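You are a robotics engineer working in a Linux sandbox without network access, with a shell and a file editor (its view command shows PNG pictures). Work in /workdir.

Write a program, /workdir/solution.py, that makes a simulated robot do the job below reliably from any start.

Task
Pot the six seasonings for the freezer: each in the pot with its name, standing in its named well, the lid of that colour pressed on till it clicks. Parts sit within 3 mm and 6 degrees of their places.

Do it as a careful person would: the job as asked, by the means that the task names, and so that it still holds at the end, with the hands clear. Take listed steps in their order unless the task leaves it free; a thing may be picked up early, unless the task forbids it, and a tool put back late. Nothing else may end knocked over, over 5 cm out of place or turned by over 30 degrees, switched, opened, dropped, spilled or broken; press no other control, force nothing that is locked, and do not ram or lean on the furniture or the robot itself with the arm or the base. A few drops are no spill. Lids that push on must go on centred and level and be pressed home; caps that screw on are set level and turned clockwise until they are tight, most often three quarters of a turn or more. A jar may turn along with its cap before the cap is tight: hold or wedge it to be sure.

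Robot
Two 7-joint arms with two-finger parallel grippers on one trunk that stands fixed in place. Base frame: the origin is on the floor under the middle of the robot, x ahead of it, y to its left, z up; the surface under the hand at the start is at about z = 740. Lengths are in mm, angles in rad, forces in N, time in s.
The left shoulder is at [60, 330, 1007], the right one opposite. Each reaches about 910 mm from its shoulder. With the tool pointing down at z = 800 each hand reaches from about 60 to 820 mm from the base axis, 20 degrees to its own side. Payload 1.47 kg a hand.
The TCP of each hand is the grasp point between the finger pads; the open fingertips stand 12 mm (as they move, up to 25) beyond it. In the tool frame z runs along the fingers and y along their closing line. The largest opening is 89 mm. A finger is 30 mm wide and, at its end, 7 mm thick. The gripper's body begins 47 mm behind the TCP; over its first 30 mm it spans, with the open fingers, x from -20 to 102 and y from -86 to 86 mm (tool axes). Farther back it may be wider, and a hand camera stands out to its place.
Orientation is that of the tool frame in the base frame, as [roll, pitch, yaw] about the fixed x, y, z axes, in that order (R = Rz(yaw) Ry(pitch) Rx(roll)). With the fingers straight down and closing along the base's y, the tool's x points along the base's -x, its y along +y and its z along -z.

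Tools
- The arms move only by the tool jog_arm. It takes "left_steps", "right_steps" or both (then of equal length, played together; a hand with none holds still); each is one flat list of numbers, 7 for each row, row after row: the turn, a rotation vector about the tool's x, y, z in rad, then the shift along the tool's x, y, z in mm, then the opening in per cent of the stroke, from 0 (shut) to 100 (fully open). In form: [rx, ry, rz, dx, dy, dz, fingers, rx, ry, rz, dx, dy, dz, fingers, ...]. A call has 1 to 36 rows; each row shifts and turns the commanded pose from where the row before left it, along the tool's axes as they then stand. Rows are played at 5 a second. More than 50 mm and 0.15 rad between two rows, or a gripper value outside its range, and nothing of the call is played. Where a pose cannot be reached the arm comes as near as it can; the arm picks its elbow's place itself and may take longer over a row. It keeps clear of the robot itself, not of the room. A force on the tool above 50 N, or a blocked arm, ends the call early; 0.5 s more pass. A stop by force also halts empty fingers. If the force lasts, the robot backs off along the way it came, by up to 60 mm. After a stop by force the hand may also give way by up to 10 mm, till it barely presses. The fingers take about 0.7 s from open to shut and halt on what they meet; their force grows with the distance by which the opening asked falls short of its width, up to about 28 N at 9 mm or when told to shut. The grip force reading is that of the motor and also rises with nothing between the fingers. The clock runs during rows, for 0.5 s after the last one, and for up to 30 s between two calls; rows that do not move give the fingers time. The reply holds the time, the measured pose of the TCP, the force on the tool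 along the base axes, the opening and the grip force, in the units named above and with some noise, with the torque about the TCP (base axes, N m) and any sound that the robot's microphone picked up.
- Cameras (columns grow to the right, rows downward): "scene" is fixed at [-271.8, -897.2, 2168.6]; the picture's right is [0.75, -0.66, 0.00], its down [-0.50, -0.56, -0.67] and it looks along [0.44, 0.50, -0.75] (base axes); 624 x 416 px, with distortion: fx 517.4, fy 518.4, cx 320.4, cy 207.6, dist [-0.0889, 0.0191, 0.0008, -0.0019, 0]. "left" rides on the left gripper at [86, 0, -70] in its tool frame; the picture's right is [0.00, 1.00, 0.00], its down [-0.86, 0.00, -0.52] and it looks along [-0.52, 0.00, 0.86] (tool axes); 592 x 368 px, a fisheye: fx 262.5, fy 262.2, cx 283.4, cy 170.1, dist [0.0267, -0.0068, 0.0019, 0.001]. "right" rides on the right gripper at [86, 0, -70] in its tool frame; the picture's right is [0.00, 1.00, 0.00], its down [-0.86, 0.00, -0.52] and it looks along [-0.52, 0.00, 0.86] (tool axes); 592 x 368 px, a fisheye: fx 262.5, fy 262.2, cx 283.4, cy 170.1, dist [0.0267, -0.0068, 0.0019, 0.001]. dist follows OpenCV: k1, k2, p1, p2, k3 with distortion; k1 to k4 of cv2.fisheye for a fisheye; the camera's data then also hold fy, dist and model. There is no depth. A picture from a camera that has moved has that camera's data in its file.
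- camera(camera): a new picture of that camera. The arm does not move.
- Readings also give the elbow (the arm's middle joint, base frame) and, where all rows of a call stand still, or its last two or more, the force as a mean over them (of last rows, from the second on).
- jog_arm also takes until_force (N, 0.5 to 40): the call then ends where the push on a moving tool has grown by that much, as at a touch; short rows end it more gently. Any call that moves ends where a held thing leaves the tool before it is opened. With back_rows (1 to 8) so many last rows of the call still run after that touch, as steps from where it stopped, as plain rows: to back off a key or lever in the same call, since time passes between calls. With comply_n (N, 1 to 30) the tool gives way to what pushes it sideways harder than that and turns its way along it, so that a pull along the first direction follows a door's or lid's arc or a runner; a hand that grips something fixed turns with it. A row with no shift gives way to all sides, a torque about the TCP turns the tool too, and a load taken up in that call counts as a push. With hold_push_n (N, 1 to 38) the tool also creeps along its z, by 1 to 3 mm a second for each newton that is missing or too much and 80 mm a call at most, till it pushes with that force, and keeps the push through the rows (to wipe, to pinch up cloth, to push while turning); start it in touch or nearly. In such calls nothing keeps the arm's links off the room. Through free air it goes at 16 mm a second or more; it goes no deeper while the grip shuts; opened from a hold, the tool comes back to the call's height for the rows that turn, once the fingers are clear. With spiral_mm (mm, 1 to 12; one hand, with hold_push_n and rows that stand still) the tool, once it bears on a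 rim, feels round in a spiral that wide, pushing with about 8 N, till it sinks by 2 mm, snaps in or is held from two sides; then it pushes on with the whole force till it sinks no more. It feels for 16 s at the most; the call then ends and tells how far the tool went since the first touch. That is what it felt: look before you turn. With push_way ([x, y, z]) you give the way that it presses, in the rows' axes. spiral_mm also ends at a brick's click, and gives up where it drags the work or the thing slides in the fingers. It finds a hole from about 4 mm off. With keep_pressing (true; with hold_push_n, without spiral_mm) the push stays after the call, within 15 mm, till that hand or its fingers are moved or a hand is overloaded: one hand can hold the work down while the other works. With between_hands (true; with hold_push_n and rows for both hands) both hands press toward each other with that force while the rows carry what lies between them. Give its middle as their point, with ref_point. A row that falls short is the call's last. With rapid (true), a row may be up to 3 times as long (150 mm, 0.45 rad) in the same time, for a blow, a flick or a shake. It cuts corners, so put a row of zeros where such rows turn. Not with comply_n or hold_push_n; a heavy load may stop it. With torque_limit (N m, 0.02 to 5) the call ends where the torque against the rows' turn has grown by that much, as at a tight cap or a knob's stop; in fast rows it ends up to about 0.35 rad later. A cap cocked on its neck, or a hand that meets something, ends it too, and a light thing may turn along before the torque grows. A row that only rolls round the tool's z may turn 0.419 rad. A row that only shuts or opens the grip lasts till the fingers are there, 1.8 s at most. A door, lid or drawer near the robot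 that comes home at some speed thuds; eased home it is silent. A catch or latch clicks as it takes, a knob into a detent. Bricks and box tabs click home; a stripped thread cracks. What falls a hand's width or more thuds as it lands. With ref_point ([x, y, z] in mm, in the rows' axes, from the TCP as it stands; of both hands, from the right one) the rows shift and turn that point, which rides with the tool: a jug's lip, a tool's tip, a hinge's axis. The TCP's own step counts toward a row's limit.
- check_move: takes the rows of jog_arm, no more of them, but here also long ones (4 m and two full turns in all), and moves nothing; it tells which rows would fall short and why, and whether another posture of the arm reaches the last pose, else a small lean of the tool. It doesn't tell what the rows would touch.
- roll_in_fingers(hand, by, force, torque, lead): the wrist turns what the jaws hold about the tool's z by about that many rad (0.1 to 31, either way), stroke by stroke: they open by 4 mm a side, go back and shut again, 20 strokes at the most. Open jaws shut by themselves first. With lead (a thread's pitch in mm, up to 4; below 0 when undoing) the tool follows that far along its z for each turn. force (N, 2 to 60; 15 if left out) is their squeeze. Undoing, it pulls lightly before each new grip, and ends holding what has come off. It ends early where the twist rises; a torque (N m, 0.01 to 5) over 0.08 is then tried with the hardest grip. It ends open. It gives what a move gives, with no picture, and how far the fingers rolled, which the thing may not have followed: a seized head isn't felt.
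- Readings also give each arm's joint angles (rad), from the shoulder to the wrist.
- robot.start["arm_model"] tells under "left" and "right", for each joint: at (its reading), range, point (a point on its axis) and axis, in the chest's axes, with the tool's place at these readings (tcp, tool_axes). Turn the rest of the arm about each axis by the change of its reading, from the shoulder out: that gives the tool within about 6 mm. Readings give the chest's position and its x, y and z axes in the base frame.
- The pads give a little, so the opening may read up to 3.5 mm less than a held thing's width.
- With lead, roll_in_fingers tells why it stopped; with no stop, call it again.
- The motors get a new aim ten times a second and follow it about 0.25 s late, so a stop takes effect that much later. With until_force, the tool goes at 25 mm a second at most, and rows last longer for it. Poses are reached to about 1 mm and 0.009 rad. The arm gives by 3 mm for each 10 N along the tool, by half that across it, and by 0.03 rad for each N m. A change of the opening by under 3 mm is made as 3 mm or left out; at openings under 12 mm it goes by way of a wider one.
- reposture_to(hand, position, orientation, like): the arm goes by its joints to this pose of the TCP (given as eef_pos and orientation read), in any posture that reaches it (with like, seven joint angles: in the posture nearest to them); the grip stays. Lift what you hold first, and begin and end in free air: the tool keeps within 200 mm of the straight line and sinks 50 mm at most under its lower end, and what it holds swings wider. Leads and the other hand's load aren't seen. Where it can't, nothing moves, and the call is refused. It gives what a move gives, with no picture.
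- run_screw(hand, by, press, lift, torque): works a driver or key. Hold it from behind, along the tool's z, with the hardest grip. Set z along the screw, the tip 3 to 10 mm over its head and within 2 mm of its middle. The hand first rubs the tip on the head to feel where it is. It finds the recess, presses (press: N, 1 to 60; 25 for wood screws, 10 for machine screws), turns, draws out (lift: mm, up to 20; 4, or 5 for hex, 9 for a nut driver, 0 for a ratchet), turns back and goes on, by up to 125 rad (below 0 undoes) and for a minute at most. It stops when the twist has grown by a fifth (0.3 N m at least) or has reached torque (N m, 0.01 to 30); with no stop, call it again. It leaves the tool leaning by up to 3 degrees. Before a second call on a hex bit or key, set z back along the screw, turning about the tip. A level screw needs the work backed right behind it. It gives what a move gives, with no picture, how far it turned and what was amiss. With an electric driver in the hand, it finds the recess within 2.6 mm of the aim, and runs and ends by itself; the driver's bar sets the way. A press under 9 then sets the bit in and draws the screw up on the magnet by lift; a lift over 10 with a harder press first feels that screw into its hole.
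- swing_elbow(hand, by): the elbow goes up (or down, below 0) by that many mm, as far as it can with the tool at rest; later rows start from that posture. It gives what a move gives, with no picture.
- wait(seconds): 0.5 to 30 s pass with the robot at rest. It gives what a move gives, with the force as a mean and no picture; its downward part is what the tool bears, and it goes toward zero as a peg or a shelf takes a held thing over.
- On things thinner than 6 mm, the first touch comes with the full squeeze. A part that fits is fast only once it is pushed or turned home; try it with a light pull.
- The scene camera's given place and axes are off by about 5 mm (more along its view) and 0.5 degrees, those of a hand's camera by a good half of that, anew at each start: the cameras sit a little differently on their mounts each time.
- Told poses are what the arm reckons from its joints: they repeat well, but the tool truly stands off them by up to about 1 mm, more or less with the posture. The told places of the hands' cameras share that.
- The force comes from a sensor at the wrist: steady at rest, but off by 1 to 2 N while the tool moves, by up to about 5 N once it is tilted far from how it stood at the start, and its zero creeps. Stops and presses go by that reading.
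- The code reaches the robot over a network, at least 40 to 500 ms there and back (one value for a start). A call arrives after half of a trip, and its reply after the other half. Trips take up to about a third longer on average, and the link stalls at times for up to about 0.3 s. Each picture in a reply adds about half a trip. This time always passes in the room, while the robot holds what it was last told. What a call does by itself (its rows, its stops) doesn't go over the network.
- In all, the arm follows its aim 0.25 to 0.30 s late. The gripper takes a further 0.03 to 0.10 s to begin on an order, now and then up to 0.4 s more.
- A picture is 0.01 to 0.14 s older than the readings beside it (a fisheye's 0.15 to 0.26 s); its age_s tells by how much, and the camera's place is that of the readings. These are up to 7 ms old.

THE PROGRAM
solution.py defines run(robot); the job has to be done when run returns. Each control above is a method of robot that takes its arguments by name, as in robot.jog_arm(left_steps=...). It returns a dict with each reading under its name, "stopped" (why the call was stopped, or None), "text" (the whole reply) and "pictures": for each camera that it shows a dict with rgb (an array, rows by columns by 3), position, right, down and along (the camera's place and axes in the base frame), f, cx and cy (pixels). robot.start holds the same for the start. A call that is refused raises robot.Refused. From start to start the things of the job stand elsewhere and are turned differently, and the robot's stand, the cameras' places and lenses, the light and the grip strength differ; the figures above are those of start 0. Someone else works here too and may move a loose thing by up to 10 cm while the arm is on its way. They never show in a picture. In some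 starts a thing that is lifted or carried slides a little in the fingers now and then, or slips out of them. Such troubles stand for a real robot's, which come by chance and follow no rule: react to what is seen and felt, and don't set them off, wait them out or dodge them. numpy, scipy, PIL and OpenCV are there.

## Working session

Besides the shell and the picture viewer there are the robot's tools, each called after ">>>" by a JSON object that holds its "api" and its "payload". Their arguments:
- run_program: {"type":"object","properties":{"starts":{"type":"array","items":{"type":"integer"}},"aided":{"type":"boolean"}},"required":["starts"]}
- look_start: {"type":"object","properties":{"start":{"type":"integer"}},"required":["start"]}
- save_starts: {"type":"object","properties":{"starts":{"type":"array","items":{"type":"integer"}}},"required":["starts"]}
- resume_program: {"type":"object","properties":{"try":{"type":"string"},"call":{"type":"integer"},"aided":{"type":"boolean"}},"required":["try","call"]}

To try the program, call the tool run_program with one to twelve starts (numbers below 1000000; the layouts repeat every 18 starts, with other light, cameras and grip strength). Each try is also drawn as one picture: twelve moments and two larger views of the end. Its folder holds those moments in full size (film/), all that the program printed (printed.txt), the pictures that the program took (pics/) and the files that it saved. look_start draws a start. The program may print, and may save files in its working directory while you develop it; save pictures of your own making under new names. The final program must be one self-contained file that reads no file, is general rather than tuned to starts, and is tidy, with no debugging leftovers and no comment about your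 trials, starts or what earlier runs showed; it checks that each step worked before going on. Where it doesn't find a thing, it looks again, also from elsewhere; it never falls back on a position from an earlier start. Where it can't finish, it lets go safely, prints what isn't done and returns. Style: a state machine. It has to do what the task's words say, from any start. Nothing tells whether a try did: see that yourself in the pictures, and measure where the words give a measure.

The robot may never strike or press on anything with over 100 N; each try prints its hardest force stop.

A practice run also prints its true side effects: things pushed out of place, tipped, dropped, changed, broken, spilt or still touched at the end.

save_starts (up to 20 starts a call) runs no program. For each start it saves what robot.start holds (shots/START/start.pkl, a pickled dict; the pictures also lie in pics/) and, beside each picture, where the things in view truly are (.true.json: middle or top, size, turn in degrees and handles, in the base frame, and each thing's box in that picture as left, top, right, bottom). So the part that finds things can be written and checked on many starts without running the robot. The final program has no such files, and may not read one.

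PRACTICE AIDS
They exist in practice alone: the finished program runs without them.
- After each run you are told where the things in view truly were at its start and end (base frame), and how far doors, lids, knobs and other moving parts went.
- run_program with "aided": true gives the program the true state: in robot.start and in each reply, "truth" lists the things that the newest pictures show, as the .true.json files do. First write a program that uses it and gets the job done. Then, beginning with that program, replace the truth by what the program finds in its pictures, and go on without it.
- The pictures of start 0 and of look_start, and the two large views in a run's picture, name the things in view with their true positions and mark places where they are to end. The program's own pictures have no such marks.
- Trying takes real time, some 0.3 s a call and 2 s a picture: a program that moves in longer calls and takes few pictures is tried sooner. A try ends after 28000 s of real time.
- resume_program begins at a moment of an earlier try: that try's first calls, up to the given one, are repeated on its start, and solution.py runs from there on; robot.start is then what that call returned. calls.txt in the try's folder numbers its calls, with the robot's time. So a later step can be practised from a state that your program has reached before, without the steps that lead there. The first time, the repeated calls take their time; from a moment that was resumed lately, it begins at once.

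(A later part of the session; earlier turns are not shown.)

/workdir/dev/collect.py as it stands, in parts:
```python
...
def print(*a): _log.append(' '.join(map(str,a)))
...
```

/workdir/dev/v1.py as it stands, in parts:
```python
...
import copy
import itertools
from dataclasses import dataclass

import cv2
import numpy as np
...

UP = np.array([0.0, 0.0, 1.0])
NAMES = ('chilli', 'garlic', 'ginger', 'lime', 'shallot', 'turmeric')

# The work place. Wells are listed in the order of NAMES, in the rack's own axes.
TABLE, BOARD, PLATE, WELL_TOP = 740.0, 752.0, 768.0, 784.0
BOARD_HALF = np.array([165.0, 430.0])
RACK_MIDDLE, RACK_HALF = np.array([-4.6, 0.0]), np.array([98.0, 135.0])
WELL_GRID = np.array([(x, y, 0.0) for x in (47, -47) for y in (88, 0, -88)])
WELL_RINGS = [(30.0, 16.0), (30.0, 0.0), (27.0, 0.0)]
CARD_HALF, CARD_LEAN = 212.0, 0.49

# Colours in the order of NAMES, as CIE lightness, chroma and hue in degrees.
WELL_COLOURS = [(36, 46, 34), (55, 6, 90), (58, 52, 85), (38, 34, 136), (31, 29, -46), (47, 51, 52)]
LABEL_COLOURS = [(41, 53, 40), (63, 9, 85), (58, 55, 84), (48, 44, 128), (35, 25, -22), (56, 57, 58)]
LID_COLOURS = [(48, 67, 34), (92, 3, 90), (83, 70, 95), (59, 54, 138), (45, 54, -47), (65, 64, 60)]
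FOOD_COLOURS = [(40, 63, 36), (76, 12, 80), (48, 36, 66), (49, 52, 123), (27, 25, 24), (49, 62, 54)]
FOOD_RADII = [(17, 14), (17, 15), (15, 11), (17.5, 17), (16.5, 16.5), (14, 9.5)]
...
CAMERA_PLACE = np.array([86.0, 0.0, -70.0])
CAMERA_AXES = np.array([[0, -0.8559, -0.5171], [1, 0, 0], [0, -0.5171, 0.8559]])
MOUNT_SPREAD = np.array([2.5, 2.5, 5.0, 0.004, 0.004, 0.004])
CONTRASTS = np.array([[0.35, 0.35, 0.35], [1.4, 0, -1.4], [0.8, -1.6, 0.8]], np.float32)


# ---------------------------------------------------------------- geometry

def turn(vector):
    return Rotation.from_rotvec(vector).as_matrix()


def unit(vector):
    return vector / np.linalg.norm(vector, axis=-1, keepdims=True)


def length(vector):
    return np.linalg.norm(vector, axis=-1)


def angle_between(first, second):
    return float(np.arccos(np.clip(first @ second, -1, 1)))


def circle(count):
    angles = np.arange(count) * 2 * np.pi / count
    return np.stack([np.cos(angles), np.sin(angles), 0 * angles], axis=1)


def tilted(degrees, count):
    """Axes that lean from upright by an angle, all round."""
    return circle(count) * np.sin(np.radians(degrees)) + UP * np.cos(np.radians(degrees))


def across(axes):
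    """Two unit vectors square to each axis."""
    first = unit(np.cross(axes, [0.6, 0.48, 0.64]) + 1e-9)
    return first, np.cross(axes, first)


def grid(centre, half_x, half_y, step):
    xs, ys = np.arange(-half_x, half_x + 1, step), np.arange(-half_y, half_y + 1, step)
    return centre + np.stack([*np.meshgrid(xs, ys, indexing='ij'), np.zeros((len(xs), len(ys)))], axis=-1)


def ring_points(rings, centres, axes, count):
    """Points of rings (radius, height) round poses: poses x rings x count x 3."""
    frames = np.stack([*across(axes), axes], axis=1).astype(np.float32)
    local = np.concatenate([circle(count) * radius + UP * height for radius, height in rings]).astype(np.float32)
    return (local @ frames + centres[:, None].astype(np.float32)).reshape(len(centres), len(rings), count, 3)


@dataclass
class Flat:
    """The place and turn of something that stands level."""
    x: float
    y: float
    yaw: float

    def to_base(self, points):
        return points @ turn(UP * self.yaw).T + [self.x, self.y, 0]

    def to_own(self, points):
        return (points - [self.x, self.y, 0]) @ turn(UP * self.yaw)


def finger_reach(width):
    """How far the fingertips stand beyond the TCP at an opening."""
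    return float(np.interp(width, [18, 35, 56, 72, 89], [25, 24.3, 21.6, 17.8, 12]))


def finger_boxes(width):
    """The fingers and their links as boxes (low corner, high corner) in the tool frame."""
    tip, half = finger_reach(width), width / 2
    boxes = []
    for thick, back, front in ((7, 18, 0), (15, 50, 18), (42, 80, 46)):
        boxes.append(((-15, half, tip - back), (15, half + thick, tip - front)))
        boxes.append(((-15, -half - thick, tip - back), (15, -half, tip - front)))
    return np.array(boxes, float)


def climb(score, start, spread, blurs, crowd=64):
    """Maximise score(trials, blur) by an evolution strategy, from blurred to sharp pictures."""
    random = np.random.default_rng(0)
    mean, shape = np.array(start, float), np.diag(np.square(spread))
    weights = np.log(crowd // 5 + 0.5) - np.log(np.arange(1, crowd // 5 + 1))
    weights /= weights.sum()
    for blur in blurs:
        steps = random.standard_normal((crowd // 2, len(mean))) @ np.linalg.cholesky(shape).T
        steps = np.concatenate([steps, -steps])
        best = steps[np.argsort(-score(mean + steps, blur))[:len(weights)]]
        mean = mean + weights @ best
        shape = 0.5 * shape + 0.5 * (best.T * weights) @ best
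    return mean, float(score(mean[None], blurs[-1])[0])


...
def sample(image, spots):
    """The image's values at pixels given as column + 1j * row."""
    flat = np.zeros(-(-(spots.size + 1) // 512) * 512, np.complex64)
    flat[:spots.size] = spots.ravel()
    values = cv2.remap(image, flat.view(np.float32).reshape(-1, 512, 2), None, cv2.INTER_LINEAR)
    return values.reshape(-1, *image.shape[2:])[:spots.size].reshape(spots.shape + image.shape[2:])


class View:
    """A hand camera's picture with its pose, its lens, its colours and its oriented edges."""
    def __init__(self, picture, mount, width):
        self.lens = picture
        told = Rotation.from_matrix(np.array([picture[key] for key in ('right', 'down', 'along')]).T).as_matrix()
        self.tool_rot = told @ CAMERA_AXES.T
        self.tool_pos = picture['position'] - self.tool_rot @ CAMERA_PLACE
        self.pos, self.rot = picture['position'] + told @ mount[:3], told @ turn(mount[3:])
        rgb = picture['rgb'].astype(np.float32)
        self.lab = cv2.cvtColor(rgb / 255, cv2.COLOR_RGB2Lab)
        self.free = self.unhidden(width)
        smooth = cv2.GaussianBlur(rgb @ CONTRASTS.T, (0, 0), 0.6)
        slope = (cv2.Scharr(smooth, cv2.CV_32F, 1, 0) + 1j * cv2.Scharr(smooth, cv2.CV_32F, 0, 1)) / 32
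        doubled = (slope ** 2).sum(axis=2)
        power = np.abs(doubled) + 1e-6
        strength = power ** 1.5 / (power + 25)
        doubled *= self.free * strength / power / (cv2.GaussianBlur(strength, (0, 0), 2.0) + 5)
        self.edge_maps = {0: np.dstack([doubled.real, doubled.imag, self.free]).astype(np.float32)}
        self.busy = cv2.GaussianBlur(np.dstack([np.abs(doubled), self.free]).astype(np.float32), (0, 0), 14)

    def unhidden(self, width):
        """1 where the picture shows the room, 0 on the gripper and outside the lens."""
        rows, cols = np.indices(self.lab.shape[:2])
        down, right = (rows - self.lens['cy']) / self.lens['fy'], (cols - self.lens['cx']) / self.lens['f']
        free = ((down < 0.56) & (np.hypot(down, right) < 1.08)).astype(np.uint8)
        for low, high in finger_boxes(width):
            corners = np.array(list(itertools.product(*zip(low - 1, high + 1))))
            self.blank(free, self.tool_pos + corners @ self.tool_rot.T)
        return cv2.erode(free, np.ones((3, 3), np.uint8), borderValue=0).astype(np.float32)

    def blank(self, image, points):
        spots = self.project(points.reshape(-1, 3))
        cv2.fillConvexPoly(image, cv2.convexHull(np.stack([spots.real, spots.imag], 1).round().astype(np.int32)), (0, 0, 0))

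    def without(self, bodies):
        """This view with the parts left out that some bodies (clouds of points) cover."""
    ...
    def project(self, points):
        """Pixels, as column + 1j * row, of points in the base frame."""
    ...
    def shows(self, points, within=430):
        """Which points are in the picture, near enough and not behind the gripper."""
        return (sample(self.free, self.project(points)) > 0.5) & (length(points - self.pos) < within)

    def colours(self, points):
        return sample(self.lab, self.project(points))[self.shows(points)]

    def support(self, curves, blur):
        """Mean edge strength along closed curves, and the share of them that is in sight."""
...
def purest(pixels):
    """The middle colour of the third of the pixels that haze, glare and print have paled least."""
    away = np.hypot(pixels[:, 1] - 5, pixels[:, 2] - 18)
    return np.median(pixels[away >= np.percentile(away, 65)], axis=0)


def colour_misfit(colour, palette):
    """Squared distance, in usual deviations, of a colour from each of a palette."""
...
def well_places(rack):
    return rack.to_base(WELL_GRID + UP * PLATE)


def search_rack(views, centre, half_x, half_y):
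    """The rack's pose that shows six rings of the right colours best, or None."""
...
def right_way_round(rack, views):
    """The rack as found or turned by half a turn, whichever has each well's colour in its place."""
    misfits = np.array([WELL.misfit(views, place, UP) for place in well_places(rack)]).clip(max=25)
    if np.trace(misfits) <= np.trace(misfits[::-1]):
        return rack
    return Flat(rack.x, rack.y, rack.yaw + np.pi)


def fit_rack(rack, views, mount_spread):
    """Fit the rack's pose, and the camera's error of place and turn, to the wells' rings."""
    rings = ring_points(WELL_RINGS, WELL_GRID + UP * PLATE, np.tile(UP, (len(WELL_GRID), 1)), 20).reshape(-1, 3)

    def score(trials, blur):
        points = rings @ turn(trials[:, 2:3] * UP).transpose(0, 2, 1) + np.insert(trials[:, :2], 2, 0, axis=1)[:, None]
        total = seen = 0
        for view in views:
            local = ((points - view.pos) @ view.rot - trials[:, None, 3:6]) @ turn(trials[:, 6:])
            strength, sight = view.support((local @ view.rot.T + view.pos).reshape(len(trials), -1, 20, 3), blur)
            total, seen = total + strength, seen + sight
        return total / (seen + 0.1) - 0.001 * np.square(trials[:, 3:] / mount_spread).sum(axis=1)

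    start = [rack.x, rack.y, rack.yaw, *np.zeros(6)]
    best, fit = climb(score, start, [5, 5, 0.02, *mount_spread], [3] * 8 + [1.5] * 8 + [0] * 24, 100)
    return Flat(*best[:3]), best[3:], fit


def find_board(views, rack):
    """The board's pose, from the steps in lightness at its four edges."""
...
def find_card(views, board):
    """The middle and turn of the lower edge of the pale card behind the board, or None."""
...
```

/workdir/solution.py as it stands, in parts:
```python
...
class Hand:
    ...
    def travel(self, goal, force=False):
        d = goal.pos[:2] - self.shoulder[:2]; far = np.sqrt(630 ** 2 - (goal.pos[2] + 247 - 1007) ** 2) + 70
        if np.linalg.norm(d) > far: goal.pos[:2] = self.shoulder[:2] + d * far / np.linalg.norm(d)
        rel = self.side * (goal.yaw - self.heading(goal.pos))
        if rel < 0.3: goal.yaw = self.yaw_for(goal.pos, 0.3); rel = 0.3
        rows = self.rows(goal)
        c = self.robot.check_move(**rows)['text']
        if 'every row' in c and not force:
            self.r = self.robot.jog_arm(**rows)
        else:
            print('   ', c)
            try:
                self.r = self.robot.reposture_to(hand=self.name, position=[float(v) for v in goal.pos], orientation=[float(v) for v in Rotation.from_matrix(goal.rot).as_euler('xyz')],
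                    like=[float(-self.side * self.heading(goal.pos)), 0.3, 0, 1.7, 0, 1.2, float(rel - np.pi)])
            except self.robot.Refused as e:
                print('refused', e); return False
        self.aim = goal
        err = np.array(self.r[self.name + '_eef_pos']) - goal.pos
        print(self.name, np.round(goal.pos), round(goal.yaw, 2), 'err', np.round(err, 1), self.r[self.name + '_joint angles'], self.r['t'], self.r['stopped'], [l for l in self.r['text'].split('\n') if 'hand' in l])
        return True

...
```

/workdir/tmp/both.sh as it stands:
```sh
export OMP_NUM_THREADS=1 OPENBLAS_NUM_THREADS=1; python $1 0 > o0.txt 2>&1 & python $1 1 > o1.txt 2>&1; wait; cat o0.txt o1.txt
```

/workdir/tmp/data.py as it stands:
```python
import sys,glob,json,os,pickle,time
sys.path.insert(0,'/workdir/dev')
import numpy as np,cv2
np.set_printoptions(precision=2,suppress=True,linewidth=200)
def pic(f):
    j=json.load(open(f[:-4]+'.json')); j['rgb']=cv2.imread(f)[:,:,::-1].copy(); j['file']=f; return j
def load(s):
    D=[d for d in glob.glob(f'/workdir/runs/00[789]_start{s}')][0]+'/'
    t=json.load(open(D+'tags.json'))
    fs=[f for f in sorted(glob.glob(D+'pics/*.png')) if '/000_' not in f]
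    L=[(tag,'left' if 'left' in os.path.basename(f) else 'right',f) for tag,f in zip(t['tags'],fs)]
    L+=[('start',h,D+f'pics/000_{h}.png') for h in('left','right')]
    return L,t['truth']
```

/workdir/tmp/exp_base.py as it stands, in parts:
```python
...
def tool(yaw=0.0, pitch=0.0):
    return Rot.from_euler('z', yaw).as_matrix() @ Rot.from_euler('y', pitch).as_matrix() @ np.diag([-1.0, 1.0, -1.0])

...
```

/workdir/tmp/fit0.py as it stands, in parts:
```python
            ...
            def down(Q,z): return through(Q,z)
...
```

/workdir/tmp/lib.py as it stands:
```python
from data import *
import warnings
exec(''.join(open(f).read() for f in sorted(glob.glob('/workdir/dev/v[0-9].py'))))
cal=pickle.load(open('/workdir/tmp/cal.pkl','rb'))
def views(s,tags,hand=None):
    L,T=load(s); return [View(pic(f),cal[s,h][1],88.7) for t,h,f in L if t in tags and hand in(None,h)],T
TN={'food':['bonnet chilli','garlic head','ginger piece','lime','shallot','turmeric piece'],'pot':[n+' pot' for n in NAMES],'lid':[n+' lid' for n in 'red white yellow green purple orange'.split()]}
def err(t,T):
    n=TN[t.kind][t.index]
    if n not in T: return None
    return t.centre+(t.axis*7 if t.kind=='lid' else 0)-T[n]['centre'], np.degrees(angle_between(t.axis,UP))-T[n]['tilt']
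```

View /workdir/tmp/a.png

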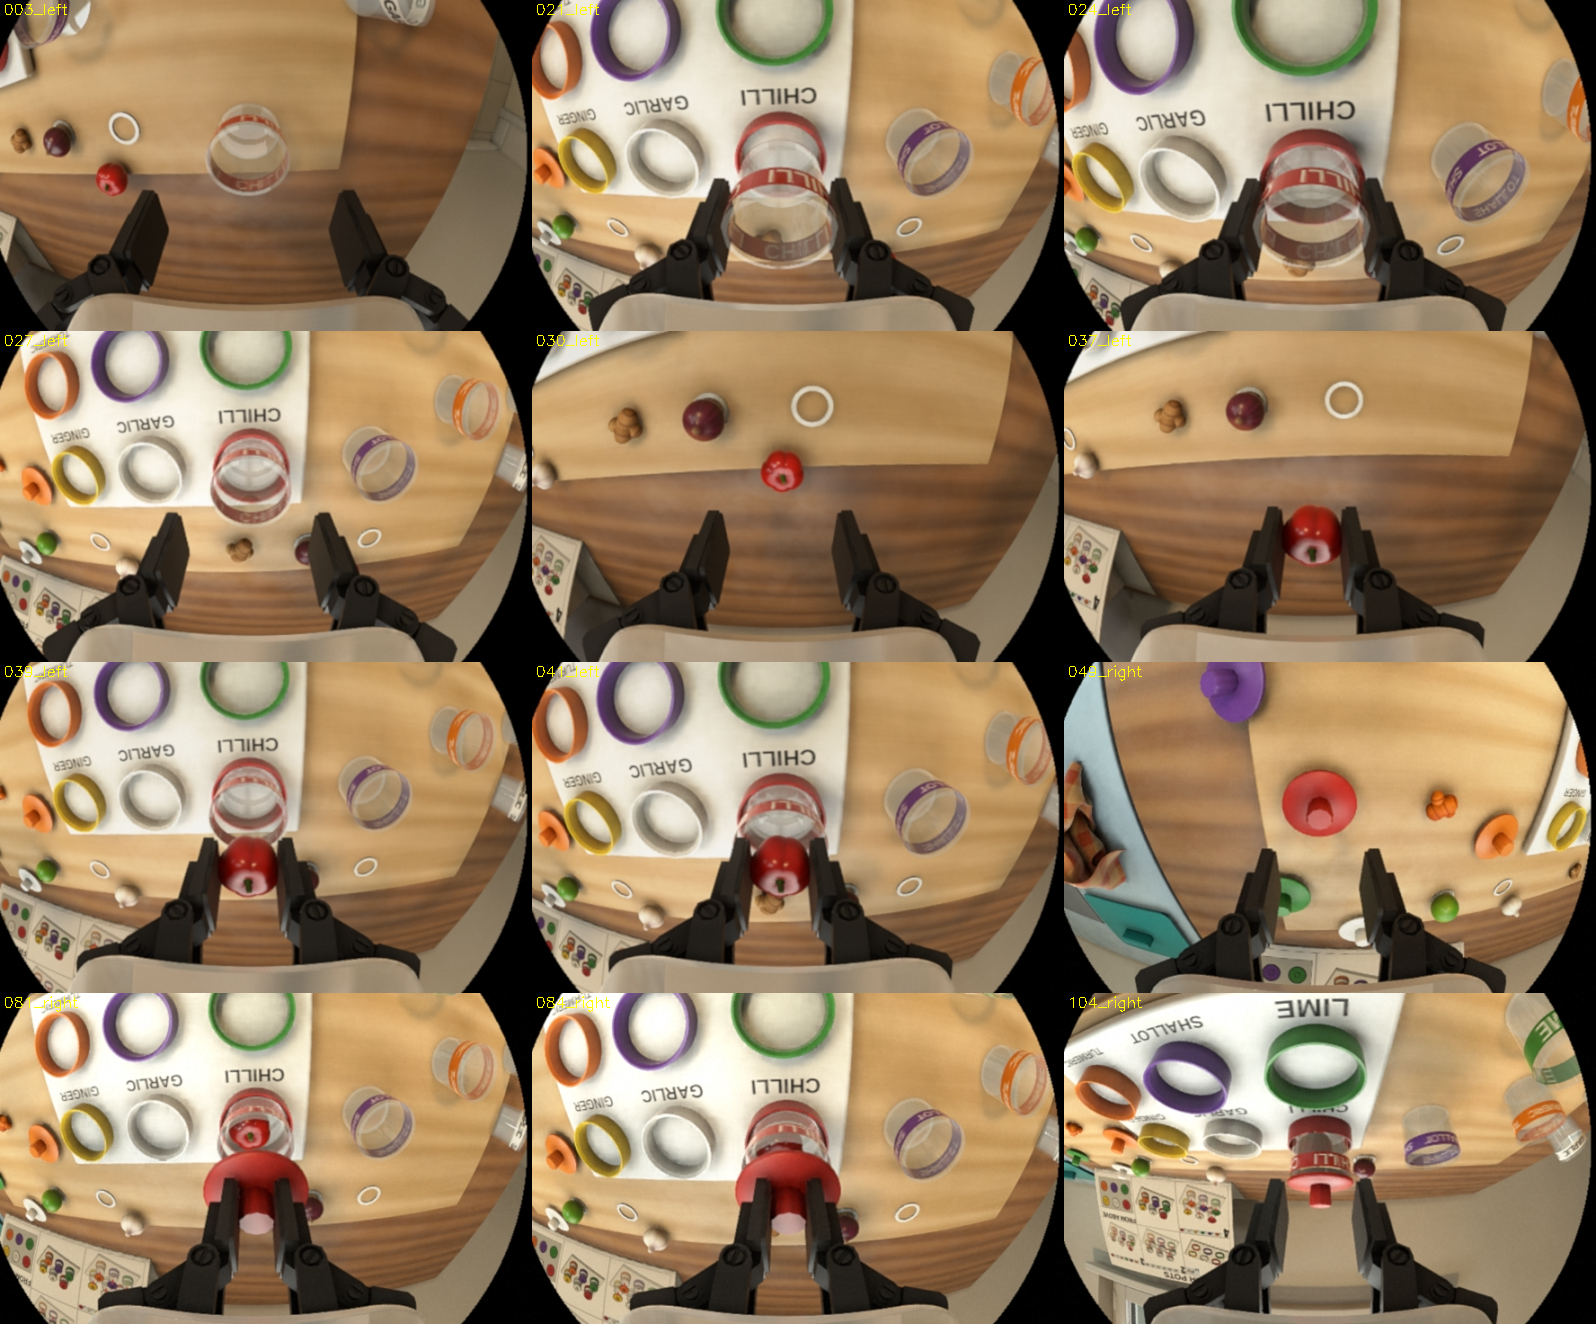

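```bash
cd /workdir; cut -c1-170 runs/008_start7/log.txt | head -50; python - <<'E'
import json
T=json.load(open('runs/008_start7/tags.json'))['truth']
for n,t in T.items(): print(n,t['centre'],t['size'],t['tilt'])
import pickle
d=pickle.load(open('shots/0/start.pkl','rb')); print(d['arm_model']['left']); print([k for k in d])
E
head -12 runs/005_start0/calls.txt | cut -c1-200
```

```text
    every row is in reach
right [ 400. -450. 1000.] -0.94 err [-0.4 -0.5 -0.1] [-0.197, -0.396, -0.126, 2.332, -0.049, 1.201, -2.503] 2.7 None []
    every row is in reach
left [ 400.  450. 1000.] 0.94 err [-0.2  0.4  0.3] [-0.204, -0.393, -0.119, 2.328, -0.047, 1.204, -2.499] 5.7 None []
left [493.  -4. 900.] 0 err [-0.3 -0.4 -0.4] [0.342, 0.337, 0.354, 1.829, -0.14, 0.998, -2.388] 9.0 None []
left [513.  16. 880.] 1.57 err [ 0.4  0.5 -0.1] [0.482, 0.363, 0.136, 1.831, -0.054, 0.955, -0.929] 12.8 None []
left [533.  -4. 900.] 3.0 err [-0.2  0.1 -0.1] [0.661, 0.426, -0.056, 1.674, 0.026, 1.047, 0.459] 16.5 None []
left [488. 166. 920.] 1.57 err [0.  0.4 0.1] [0.375, 0.014, -0.01, 2.164, 0.002, 0.963, -1.208] 20.1 None []
left [608. 376. 920.] 1.57 err [-0.4 -0.1 -0.3] [0.08, 0.314, -0.187, 1.784, 0.068, 1.054, -1.703] 22.9 None []
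left [378. 416. 920.] 0.56 err [-0.2  0.2  0.1] [0.056, -0.45, -0.305, 2.597, -0.159, 0.979, -2.71] 25.9 None []
left [378. 226. 920.] 0 err [ 0.1 -0.2 -0.4] [0.401, -0.407, -0.08, 2.58, -0.042, 0.967, -2.786] 28.7 None []
left [608. 326. 920.] 0.29 err [-0.1  0.   0.9] [0.225, 0.309, -0.246, 1.791, 0.087, 1.056, -2.899] 32.3 None []
left [648.  86. 920.] 0 err [ 0.8  1.7 -0.6] [0.421, 0.618, -0.044, 1.316, 0.024, 1.204, -2.761] 35.8 None []
left [565. 190. 875.] 1.43 err [0.2 0.7 0. ] [0.559, 0.293, -0.311, 1.96, 0.112, 0.902, -1.515] 39.4 None []
left [565. 190. 875.] 0.23 err [0.3 1.5 0.3] [0.438, 0.283, -0.183, 1.963, 0.065, 0.899, -2.686] 42.7 None []
left [677.  23. 875.] 0.04 err [0.2 0.3 1.8] [0.489, 0.902, -0.054, 0.96, 0.045, 1.278, -2.658] 46.0 None []
left [469. 199. 875.] 1.39 err [0.5 0.2 0.4] [0.644, -0.005, -0.335, 2.332, 0.0, 0.813, -1.442] 50.4 None []
left [469. 199. 875.] 0.19 err [0.6 0.  0.5] [0.621, -0.005, -0.312, 2.328, 0.003, 0.817, -2.646] 53.8 None []
left [404. 421. 875.] 1.96 err [ 0.6 -0.6  0.8] [0.241, -0.279, -0.499, 2.58, -0.178, 0.815, -1.3] 58.0 None []
left [404. 421. 875.] 0.76 err [0.3 0.  0.1] [0.412, -0.307, -0.67, 2.576, -0.257, 0.829, -2.447] 61.4 None []
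left [677.  74. 875.] 0.11 err [0.1 0.4 0.7] [0.581, 0.808, -0.311, 1.159, 0.239, 1.206, -2.758] 65.7 None []
left [343. 295. 875.] 1.58 err [0.1 0.5 0.3] [0.6, -0.586, -0.499, 2.794, -0.342, 0.902, -1.171] 69.5 None []
left [343. 295. 875.] 0.38 err [0.3 0.5 0.7] [0.84, -0.679, -0.737, 2.777, -0.532, 0.976, -2.224] 72.8 None []
left [564. 370. 875.] 1.78 err [0.1 0.3 0.6] [0.796, 0.368, -0.944, 2.025, 0.375, 0.93, -1.714] 76.6 None []
left [564. 370. 875.] 0.58 err [0.5 0.4 1. ] [0.609, 0.298, -0.733, 2.03, 0.253, 0.904, -2.824] 80.1 None []
left [690. 210. 875.] 0.31 err [-0.3 -0.3  0.2] [0.538, 0.733, -0.508, 1.347, 0.365, 1.154, -2.841] 82.8 None []
left [677. 152. 875.] 0.22 err [0.1 0.  0.2] [0.623, 0.735, -0.501, 1.34, 0.361, 1.154, -2.84] 84.9 None []
left [652. 370. 875.] 1.77 err [-0.2 -0.6  0.6] [0.592, 0.672, -0.85, 1.613, 0.552, 1.112, -1.775] 88.6 None []
left [652. 370. 875.] 0.57 err [-0.2 -0.1  0.2] [0.445, 0.59, -0.641, 1.623, 0.391, 1.059, -2.887] 92.1 None []
left [ 400.  450. 1000.] 0.94 err [0.1 0.1 1. ] [0.487, -0.534, -0.693, 2.32, -0.347, 1.26, -2.234] 95.0 None []
right [493.  -4. 900.] 0 err [ 0.9  0.1 -0.4] [0.339, 0.323, 0.339, 1.847, -0.122, 0.995, -2.409] 98.3 None []
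right [513. -24. 880.] -1.57 err [ 0.4 -0.2 -0.2] [0.478, 0.346, 0.127, 1.855, -0.051, 0.942, -0.942] 102.2 None []
right [533.  -4. 900.] -3.0 err [0.1 0.7 0.1] [0.653, 0.41, -0.058, 1.696, 0.028, 1.037, 0.447] 105.7 None []
right [ 488. -174.  920.] -1.57 err [-0.6 -0.3 -0.5] [0.372, 0.003, -0.023, 2.18, -0.002, 0.956, -1.225] 109.5 None []
right [ 608. -384.  920.] -1.57 err [ 0.7  0.  -0.1] [0.077, 0.318, -0.199, 1.778, 0.073, 1.052, -1.721] 112.3 None []
right [ 378. -424.  920.] -0.59 err [1.1 0.5 0.3] [0.044, -0.44, -0.314, 2.585, -0.159, 0.979, -2.705] 116.0 None []
right [ 378. -234.  920.] -0.01 err [0.6 0.5 0. ] [0.391, -0.415, -0.091, 2.585, -0.045, 0.97, -2.801] 118.6 None []
right [ 608. -334.  920.] -0.31 err [-0.1 -0.3  0.3] [0.222, 0.307, -0.257, 1.798, 0.084, 1.045, -2.897] 122.2 None []
right [648. -94. 920.] 0 err [ 0.9 -2.5  0.1] [0.414, 0.606, -0.049, 1.333, 0.026, 1.203, -2.775] 125.7 None []
right [646. -53. 875.] -0.06 err [ 0.6 -1.6 -0.3] [0.489, 0.705, -0.072, 1.302, 0.049, 1.138, -2.667] 128.5 None []
right [ 690. -229.  875.] -0.34 err [ 0.1 -0.4 -0.4] [0.276, 0.665, -0.164, 1.379, 0.113, 1.105, -2.705] 131.0 None []
right [ 456. -335.  875.] -1.71 err [ 0.1 -0.1  0.5] [0.361, -0.12, -0.37, 2.45, -0.065, 0.801, -1.391] 135.4 None []
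right [ 456. -335.  875.] -0.51 err [-0.1 -0.1  0.2] [0.429, -0.124, -0.442, 2.45, -0.068, 0.803, -2.59] 138.7 None []
right [ 422. -220.  875.] -1.4 err [-0.2  0.5 -0.4] [0.473, -0.169, -0.173, 2.508, -0.047, 0.803, -1.396] 141.7 None []
right [ 422. -220.  875.] -0.2 err [-0.1  0.2 -0.4] [0.637, -0.178, -0.339, 2.51, -0.082, 0.801, -2.576] 145.1 None []
right [ 484. -457.  875.] -1.99 err [ 0.  -0.3  0. ] [0.25, 0.044, -0.545, 2.279, 0.033, 0.829, -1.464] 149.2 None []
right [ 484. -457.  875.] -0.79 err [ 0.5 -0.2  0. ] [0.197, 0.044, -0.49, 2.279, 0.028, 0.827, -2.662] 152.6 None []
right [ 400. -450. 1000.] -0.94 err [-0.1 -0.5 -0.3] [0.197, -0.445, -0.464, 2.328, -0.202, 1.218, -2.36] 155.0 None []
cold rack [513.0, -4.0, 768.0] [270.0, 196.0, 32.0] 0
chilli pot [565.0, 190.0, 777.0] [56.0, 56.0, 50.0] 0
garlic head [688.0, 18.0, 769.0] [35.0, 35.0, 34.0] 0
ginger pot [469.0, 199.0, 777.0] [56.0, 56.0, 50.0] 0
garlic pot [404.0, 421.0, 777.0] [56.0, 56.0, 50.0] 0
ginger piece [677.0, 74.0, 761.0] [33.0, 34.0, 21.0] 12
lime pot [343.0, 295.0, 766.0] [56.0, 56.0, 50.0] 87
shallot pot [564.0, 370.0, 777.0] [56.0, 56.0, 50.0] 0
bonnet chilli [690.0, 210.0, 766.0] [34.0, 34.0, 27.0] 0
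shallot [677.0, 152.0, 768.0] [33.0, 33.0, 33.0] 11
turmeric pot [652.0, 370.0, 777.0] [56.0, 56.0, 50.0] 0
turmeric piece [646.0, -53.0, 760.0] [30.0, 32.0, 17.0] 4
lime [690.0, -229.0, 769.0] [36.0, 35.0, 34.0] 10
red lid [456.0, -335.0, 766.0] [58.0, 58.0, 28.0] 0
yellow lid [422.0, -220.0, 766.0] [58.0, 58.0, 28.0] 0
green lid [484.0, -457.0, 760.0] [58.0, 58.0, 28.0] 17
{'at': [1.35577, -0.37036, -0.9423, 2.11883, -0.31206, 1.2624, -2.59583], 'range': [[-3.05433, 3.05433], [-2.02458, 2.05949], [-3.05433, 3.05433], [-0.05236, 3.15905], [-3.05433, 3.05433], [-1.65806, 3.10669], [-3.05433, 3.05433]], 'point': [[60.0, 330.0, 0.0], [60.0, 330.0, 0.0], [37.4, 433.6, 273.1], [85.0, 414.6, 284.3], [395.5, 254.1, 250.4], [395.5, 254.1, 250.4], [460.5, 214.7, 153.4]], 'axis': [[0.0, 0.0, -1.0], [0.977, 0.2134, 0.0], [0.0772, -0.3536, -0.9322], [0.4135, 0.8622, -0.2928], [-0.8146, 0.4939, 0.3041], [0.5184, 0.8552, -0.0004], [0.0007, 0.0001, 1.0]], 'slides': [False, False, False, False, False, False, False], 'tcp': [460.4, 214.7, 3.6], 'tool_axes': [[-1.0, -0.0009, 0.0007], [-0.0009, 1.0, -0.0001], [-0.0007, -0.0001, -1.0]]}
['stopped', 'text', 't', 'left_eef_pos', 'left_orientation', 'left_contact_force', 'left_torque', 'left_width', 'left_grip_force', 'left_joint angles', 'left_elbow', 'right_eef_pos', 'right_orientation', 'right_contact_force', 'right_torque', 'right_width', 'right_grip_force', 'right_joint angles', 'right_elbow', 'chest position', 'chest axes', 'pictures', 'arm_model']
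1 1.4 s jog_arm
2 4.4 s jog_arm
3 4.5 s camera
4 6.2 s jog_arm
5 6.3 s camera
6 7.8 s jog_arm
7 7.9 s camera
8 9.2 s jog_arm
9 9.4 s camera
10 10.9 s jog_arm
11 11.0 s camera
12 14.2 s jog_arm
```

```bash
cd /workdir; cp dev/v1.py tmp/v1_old.py; cp dev/v2.py tmp/v2_old.py
python - <<'E'
import re
s=open('dev/v1.py').read()
s=s.replace('''import itertools
from dataclasses import dataclass
''','''import itertools
from collections import Counter
from dataclasses import dataclass, replace
''')
s=s.replace('''UP = np.array([0.0, 0.0, 1.0])
NAMES = ('chilli', 'garlic', 'ginger', 'lime', 'shallot', 'turmeric')
''','''UP = np.array([0.0, 0.0, 1.0])
NAMES = ('chilli', 'garlic', 'ginger', 'lime', 'shallot', 'turmeric')
KINDS = ('pot', 'food', 'lid')
PARTS = list(itertools.product(KINDS, range(len(NAMES))))
''')
s=s.replace('''TABLE, BOARD, PLATE, WELL_TOP = 740.0, 752.0, 768.0, 784.0
''','''TABLE, BOARD, PLATE, RIM = 740.0, 752.0, 768.0, 818.0
SEATS = {'pot': 793.0, 'food': 786.0, 'lid': 820.0}
''')
s=s.replace('''CARD_HALF, CARD_LEAN = 212.0, 0.49
''','''POTTED_RINGS = [(30.0, 16.0), (30.0, 0.0), (27.7, 46.0), (27.0, 32.5)]
LIDDED_RINGS = [(30.0, 16.0), (30.0, 0.0), (29.0, 52.0)]
CARD_HALF, CARD_HEIGHT, CARD_LEAN = 212.0, 300.0, 0.49
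''')
s=s.replace('''def angle_between(first, second):
    return float(np.arccos(np.clip(first @ second, -1, 1)))
''','''def angle_between(first, second):
    return np.arctan2(length(np.cross(first, second)), (first * second).sum(axis=-1))


def swing(first, second):
    """The shortest turn that takes one unit vector onto another."""
    return turn(unit(np.cross(first, second) + 1e-12) * angle_between(first, second)[..., None])
''')
s=s.replace('''def finger_reach(width):''','''@dataclass
class Pose:
    """The tool's place and axes, or arrays of them."""
    pos: np.ndarray
    rot: np.ndarray

    @property
    def way(self):
        return self.rot[..., 2]

    def shifted(self, by):
        return Pose(self.pos + by, self.rot)

    def backed(self, by):
        return self.shifted(-self.way * np.asarray(by)[..., None])

    def at_least(self, height):
        return self.shifted(UP * np.maximum(height - self.pos[..., 2:], 0))

    def to_base(self, points):
        return points @ np.swapaxes(self.rot, -1, -2) + self.pos[..., None, :]

    def one(self, number):
        return Pose(self.pos[number], self.rot[number])


def stacked(poses):
    return Pose(np.array([pose.pos for pose in poses]), np.array([pose.rot for pose in poses]))


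def finger_reach(width):''')
s=s.replace('''def climb(score''','''def corners(boxes):
    return np.array([list(itertools.product(*box.T)) for box in boxes])


def climb(score''')
s=s.replace('''        self.tool_rot = told @ CAMERA_AXES.T
        self.tool_pos = picture['position'] - self.tool_rot @ CAMERA_PLACE
''','''        self.tool = Pose(picture['position'] - told @ CAMERA_AXES.T @ CAMERA_PLACE, told @ CAMERA_AXES.T)
''')
s=s.replace('''        for low, high in finger_boxes(width):
            corners = np.array(list(itertools.product(*zip(low - 1, high + 1))))
            self.blank(free, self.tool_pos + corners @ self.tool_rot.T)
''','''        for box in corners(finger_boxes(width) + [[-1], [1]]):
            self.blank(free, self.tool.to_base(box))
''')
s=s.replace('''def fit_rack(rack, views, mount_spread):
    """Fit the rack's pose, and the camera's error of place and turn, to the wells' rings."""
    rings = ring_points(WELL_RINGS, WELL_GRID + UP * PLATE, np.tile(UP, (len(WELL_GRID), 1)), 20).reshape(-1, 3)
''','''def fit_rack(rack, views, placed, mount_spread):
    """Fit the rack's pose, and the camera's error of place and turn, to the wells and what is in them."""
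    stages = [LIDDED_RINGS if ('lid', index) in placed else POTTED_RINGS if ('pot', index) in placed else WELL_RINGS
              for index in range(len(NAMES))]
    rings = np.concatenate([ring_points(stage, (well + UP * PLATE)[None], UP[None], 20).reshape(-1, 3)
                            for stage, well in zip(stages, WELL_GRID)])
''')
open('dev/v1.py','w').write(s)
E
cat > dev/v2.py <<'E'


# ---------------------------------------------------------------- pots, lids and seasonings

class Shape:
    """Something round about an axis: the rings that show as edges, and the ways it may rest."""
    blurs = (1.2,) * 6 + (0,) * 14

    def __init__(self, rings, paint, palette, outline, leaning=(), fallen=()):
        self.rings, self.paint, self.palette, self.outline = rings, paint, palette, np.array(outline, float)
        self.usual = [(0, UP)] + [(TABLE - BOARD, axis) for axis in [UP, *leaning]]
        self.fallen = [(step, axis) for step in (0, TABLE - BOARD) for axis in fallen]

    def depth(self, axes):
        """How far the lowest point lies under the middle."""
        cos = np.asarray(axes)[..., 2, None]
        return (self.outline[:, 0] * np.sqrt(np.maximum(1 - cos ** 2, 0)) - self.outline[:, 1] * cos).max(axis=-1)

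    def curves(self, centres, axes, view, count):
        return ring_points(self.rings, centres, axes, count)

    def painted(self, centre, axis, view):
        """Points of the coloured part that face the camera."""
        rings, outward, upward = self.paint
        points = ring_points(rings, centre[None], axis[None], 30).reshape(-1, 3)
        normals = outward * unit(points - centre - np.outer((points - centre) @ axis, axis)) + upward * axis
        return points[(normals * unit(view.pos - points)).sum(axis=1) > 0.35]

    def misfit(self, views, centre, axis):
        """How far the colour at a pose lies from each of the shape's colours."""
        pixels = np.concatenate([view.colours(self.painted(centre, axis, view)) for view in views])
        return colour_misfit(purest(pixels), self.palette) if len(pixels) > 5 else np.full(len(self.palette), 99.0)

    def score(self, centres, axes, views, blur, count, within=None):
        """How well the pictures show the shape's outlines, for each of many poses."""
        axes = np.broadcast_to(axes, centres.shape)
        total, seen = np.zeros(len(centres)), np.zeros(len(centres))
        for view in views:
            shown = np.flatnonzero(view.shows(centres, within)) if within else np.arange(len(centres))
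            for part in (shown[start:start + 1000] for start in range(0, len(shown), 1000)):
                strength, sight = view.support(self.curves(centres[part], axes[part], view, count), blur)
                total[part] += strength
                seen[part] += sight
        return total / (seen + 0.3)

    def play(self, axis):
        """The shifts and tilts by which a first guess is usually off, one to a row."""
        return np.block([[np.diag([2.5, 2.5, 2.0]), np.zeros((3, 3))], [np.zeros((2, 3)), 0.09 * np.array(across(axis))]])

    def fit(self, views, centre, axis, play=None, blurs=None, count=24):
        """The pose near a guess that the pictures show best: middle, axis and score."""
        play = self.play(axis) if play is None else np.array(play)
        views = [view for view in views if view.shows(centre + 15 * circle(4)).any()]

        def poses(trials):
            moved = trials @ play
            return centre + moved[..., :3], unit(axis + moved[..., 3:])

        def score(trials, blur):
            centres, axes = poses(trials)
            sunk = np.maximum(TABLE - 1.5 - centres[:, 2] + self.depth(axes), 0)
            return self.score(centres, axes, views, blur, count) - 0.02 * sunk - 0.001 * np.square(trials).sum(axis=1)

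        best, fit = climb(score, np.zeros(len(play)), np.ones(len(play)), blurs or self.blurs)
        return *poses(best), fit

    def guesses(self, views, spots, step, stances):
        """Poses of the shape resting at the spots, with their scores, the likeliest first."""
        centres = np.concatenate([spots + UP * (rise + self.depth(axis)) for rise, axis in stances])
        axes = np.repeat([axis for _, axis in stances], len(spots), axis=0)
        best = np.argsort(-self.score(centres, axes, views, 2.5, 12, 430))[:max(400, len(spots) // 2)]
        centres = (centres[best, None] + grid(np.zeros(3), step / 3, step / 3, step / 3).reshape(-1, 3)).reshape(-1, 3)
        axes = np.repeat(axes[best], len(centres) // max(len(best), 1), axis=0)
        scores = self.score(centres, axes, views, self.blurs[0], 20, 430)
        order = np.argsort(-scores)
        return centres[order], axes[order], scores[order]


class Lump(Shape):
    """A seasoning, taken as a flattened ball; its outline depends on where it is seen from."""
    blurs = (2.5,) * 5 + (1.5,) * 8

    def __init__(self, radii, colour):
        self.radii = np.array([radii[0], radii[0], radii[1]], float)
        angles = np.radians(np.arange(-90, 91, 30))
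        outline = np.stack([radii[0] * np.cos(angles), radii[1] * np.sin(angles)], axis=1)
        super().__init__([(1, 0)], None, [colour], outline)

    def curves(self, centres, axes, view, count):
        ball = ring_points(self.rings, 0 * centres, unit((view.pos - centres) / self.radii), count)
        return ball * self.radii.astype(np.float32) + centres[:, None, None].astype(np.float32)

    def misfit(self, views, centre, axis):
        """Both the middle and the rim must have the colour, and the surroundings must not."""
        rims = [self.curves(centre[None], None, view, 16)[0, 0] - centre for view in views]
        zones = [np.concatenate([view.colours(centre + share * rim) for view, rim in zip(views, rims)])
                 for share in (0.4, 0.85, 1.5)]
        if min(map(len, zones)) < 6:
            return np.array([99.0])
        middle, rim = np.median(zones[0], axis=0), np.median(zones[1], axis=0)
        step = np.median(length(zones[2] - middle))
        return np.maximum(colour_misfit(middle, self.palette), colour_misfit(rim, self.palette)) + 20 * np.exp(-(step / 8) ** 2)

    def play(self, axis):
        return np.diag([2.5, 2.5, 1.5, 0, 0, 0])[:3]

    def fit(self, *guess, **how):
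        centre, axis, fit = super().fit(*guess, **how)
        return centre, axis, min(fit * 1.3, 0.7)


class Cup(Shape):
    """A pot: its rings, and the two sides of its wall as they are seen."""

    def curves(self, centres, axes, view, count):
        side = unit(np.cross(axes, view.pos - centres) + 1e-9)
        radii, heights = np.linspace(self.outline[0], self.outline[-1], count // 2).T
        radii, heights = np.concatenate([radii, -radii[::-1]]), np.concatenate([heights, heights[::-1]])
        walls = centres[:, None] + side[:, None] * radii[:, None] + axes[:, None] * heights[:, None]
        return np.concatenate([super().curves(centres, axes, view, count), walls[:, None].astype(np.float32)], axis=1)


WELL = Shape(WELL_RINGS, ([(27.3, 8)], -1, 0), WELL_COLOURS, [(30, 0), (30, 16)])
POT = Cup([(28.2, 25), (27.7, 21), (27, 7.5), (25.3, -22)], ([(27.3, 11), (27.5, 14), (27.6, 17.5)], 1, 0), LABEL_COLOURS,
          [(25, -25), (26.5, 0), (28, 25)], [*tilted(15, 6), *tilted(29, 12)], [*tilted(87, 24), -UP])
LID = Shape([(29, 0), (10, 20.5)], ([(17, 1), (24, 1)], 0, 1), LID_COLOURS,
            [(25, -8), (29, -1), (10, 20)], [*tilted(17, 6), *tilted(33, 12)])
FOODS = [Lump(radii, colour) for radii, colour in zip(FOOD_RADII, FOOD_COLOURS)]


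def shape_of(kind, index):
    return {'pot': POT, 'lid': LID, 'food': FOODS[index]}[kind]


def name_of(kind, index):
    return NAMES[index] + ('' if kind == 'food' else ' ' + kind)


@dataclass
class Thing:
    """A pot, lid or seasoning at a pose, with how plainly it was seen there and in which views."""
    kind: str
    index: int
    centre: np.ndarray
    axis: np.ndarray
    quality: float = 1.0
    views: tuple = ()

    @property
    def key(self):
        return self.kind, self.index

    @property
    def shape(self):
        return shape_of(*self.key)

    def hull(self, margin=0.0):
        """Points on the thing's outside, or a margin beyond it."""
        outline = self.shape.outline
        grown = outline + margin * np.stack([np.ones(len(outline)), np.sign(outline[:, 1])], axis=1)
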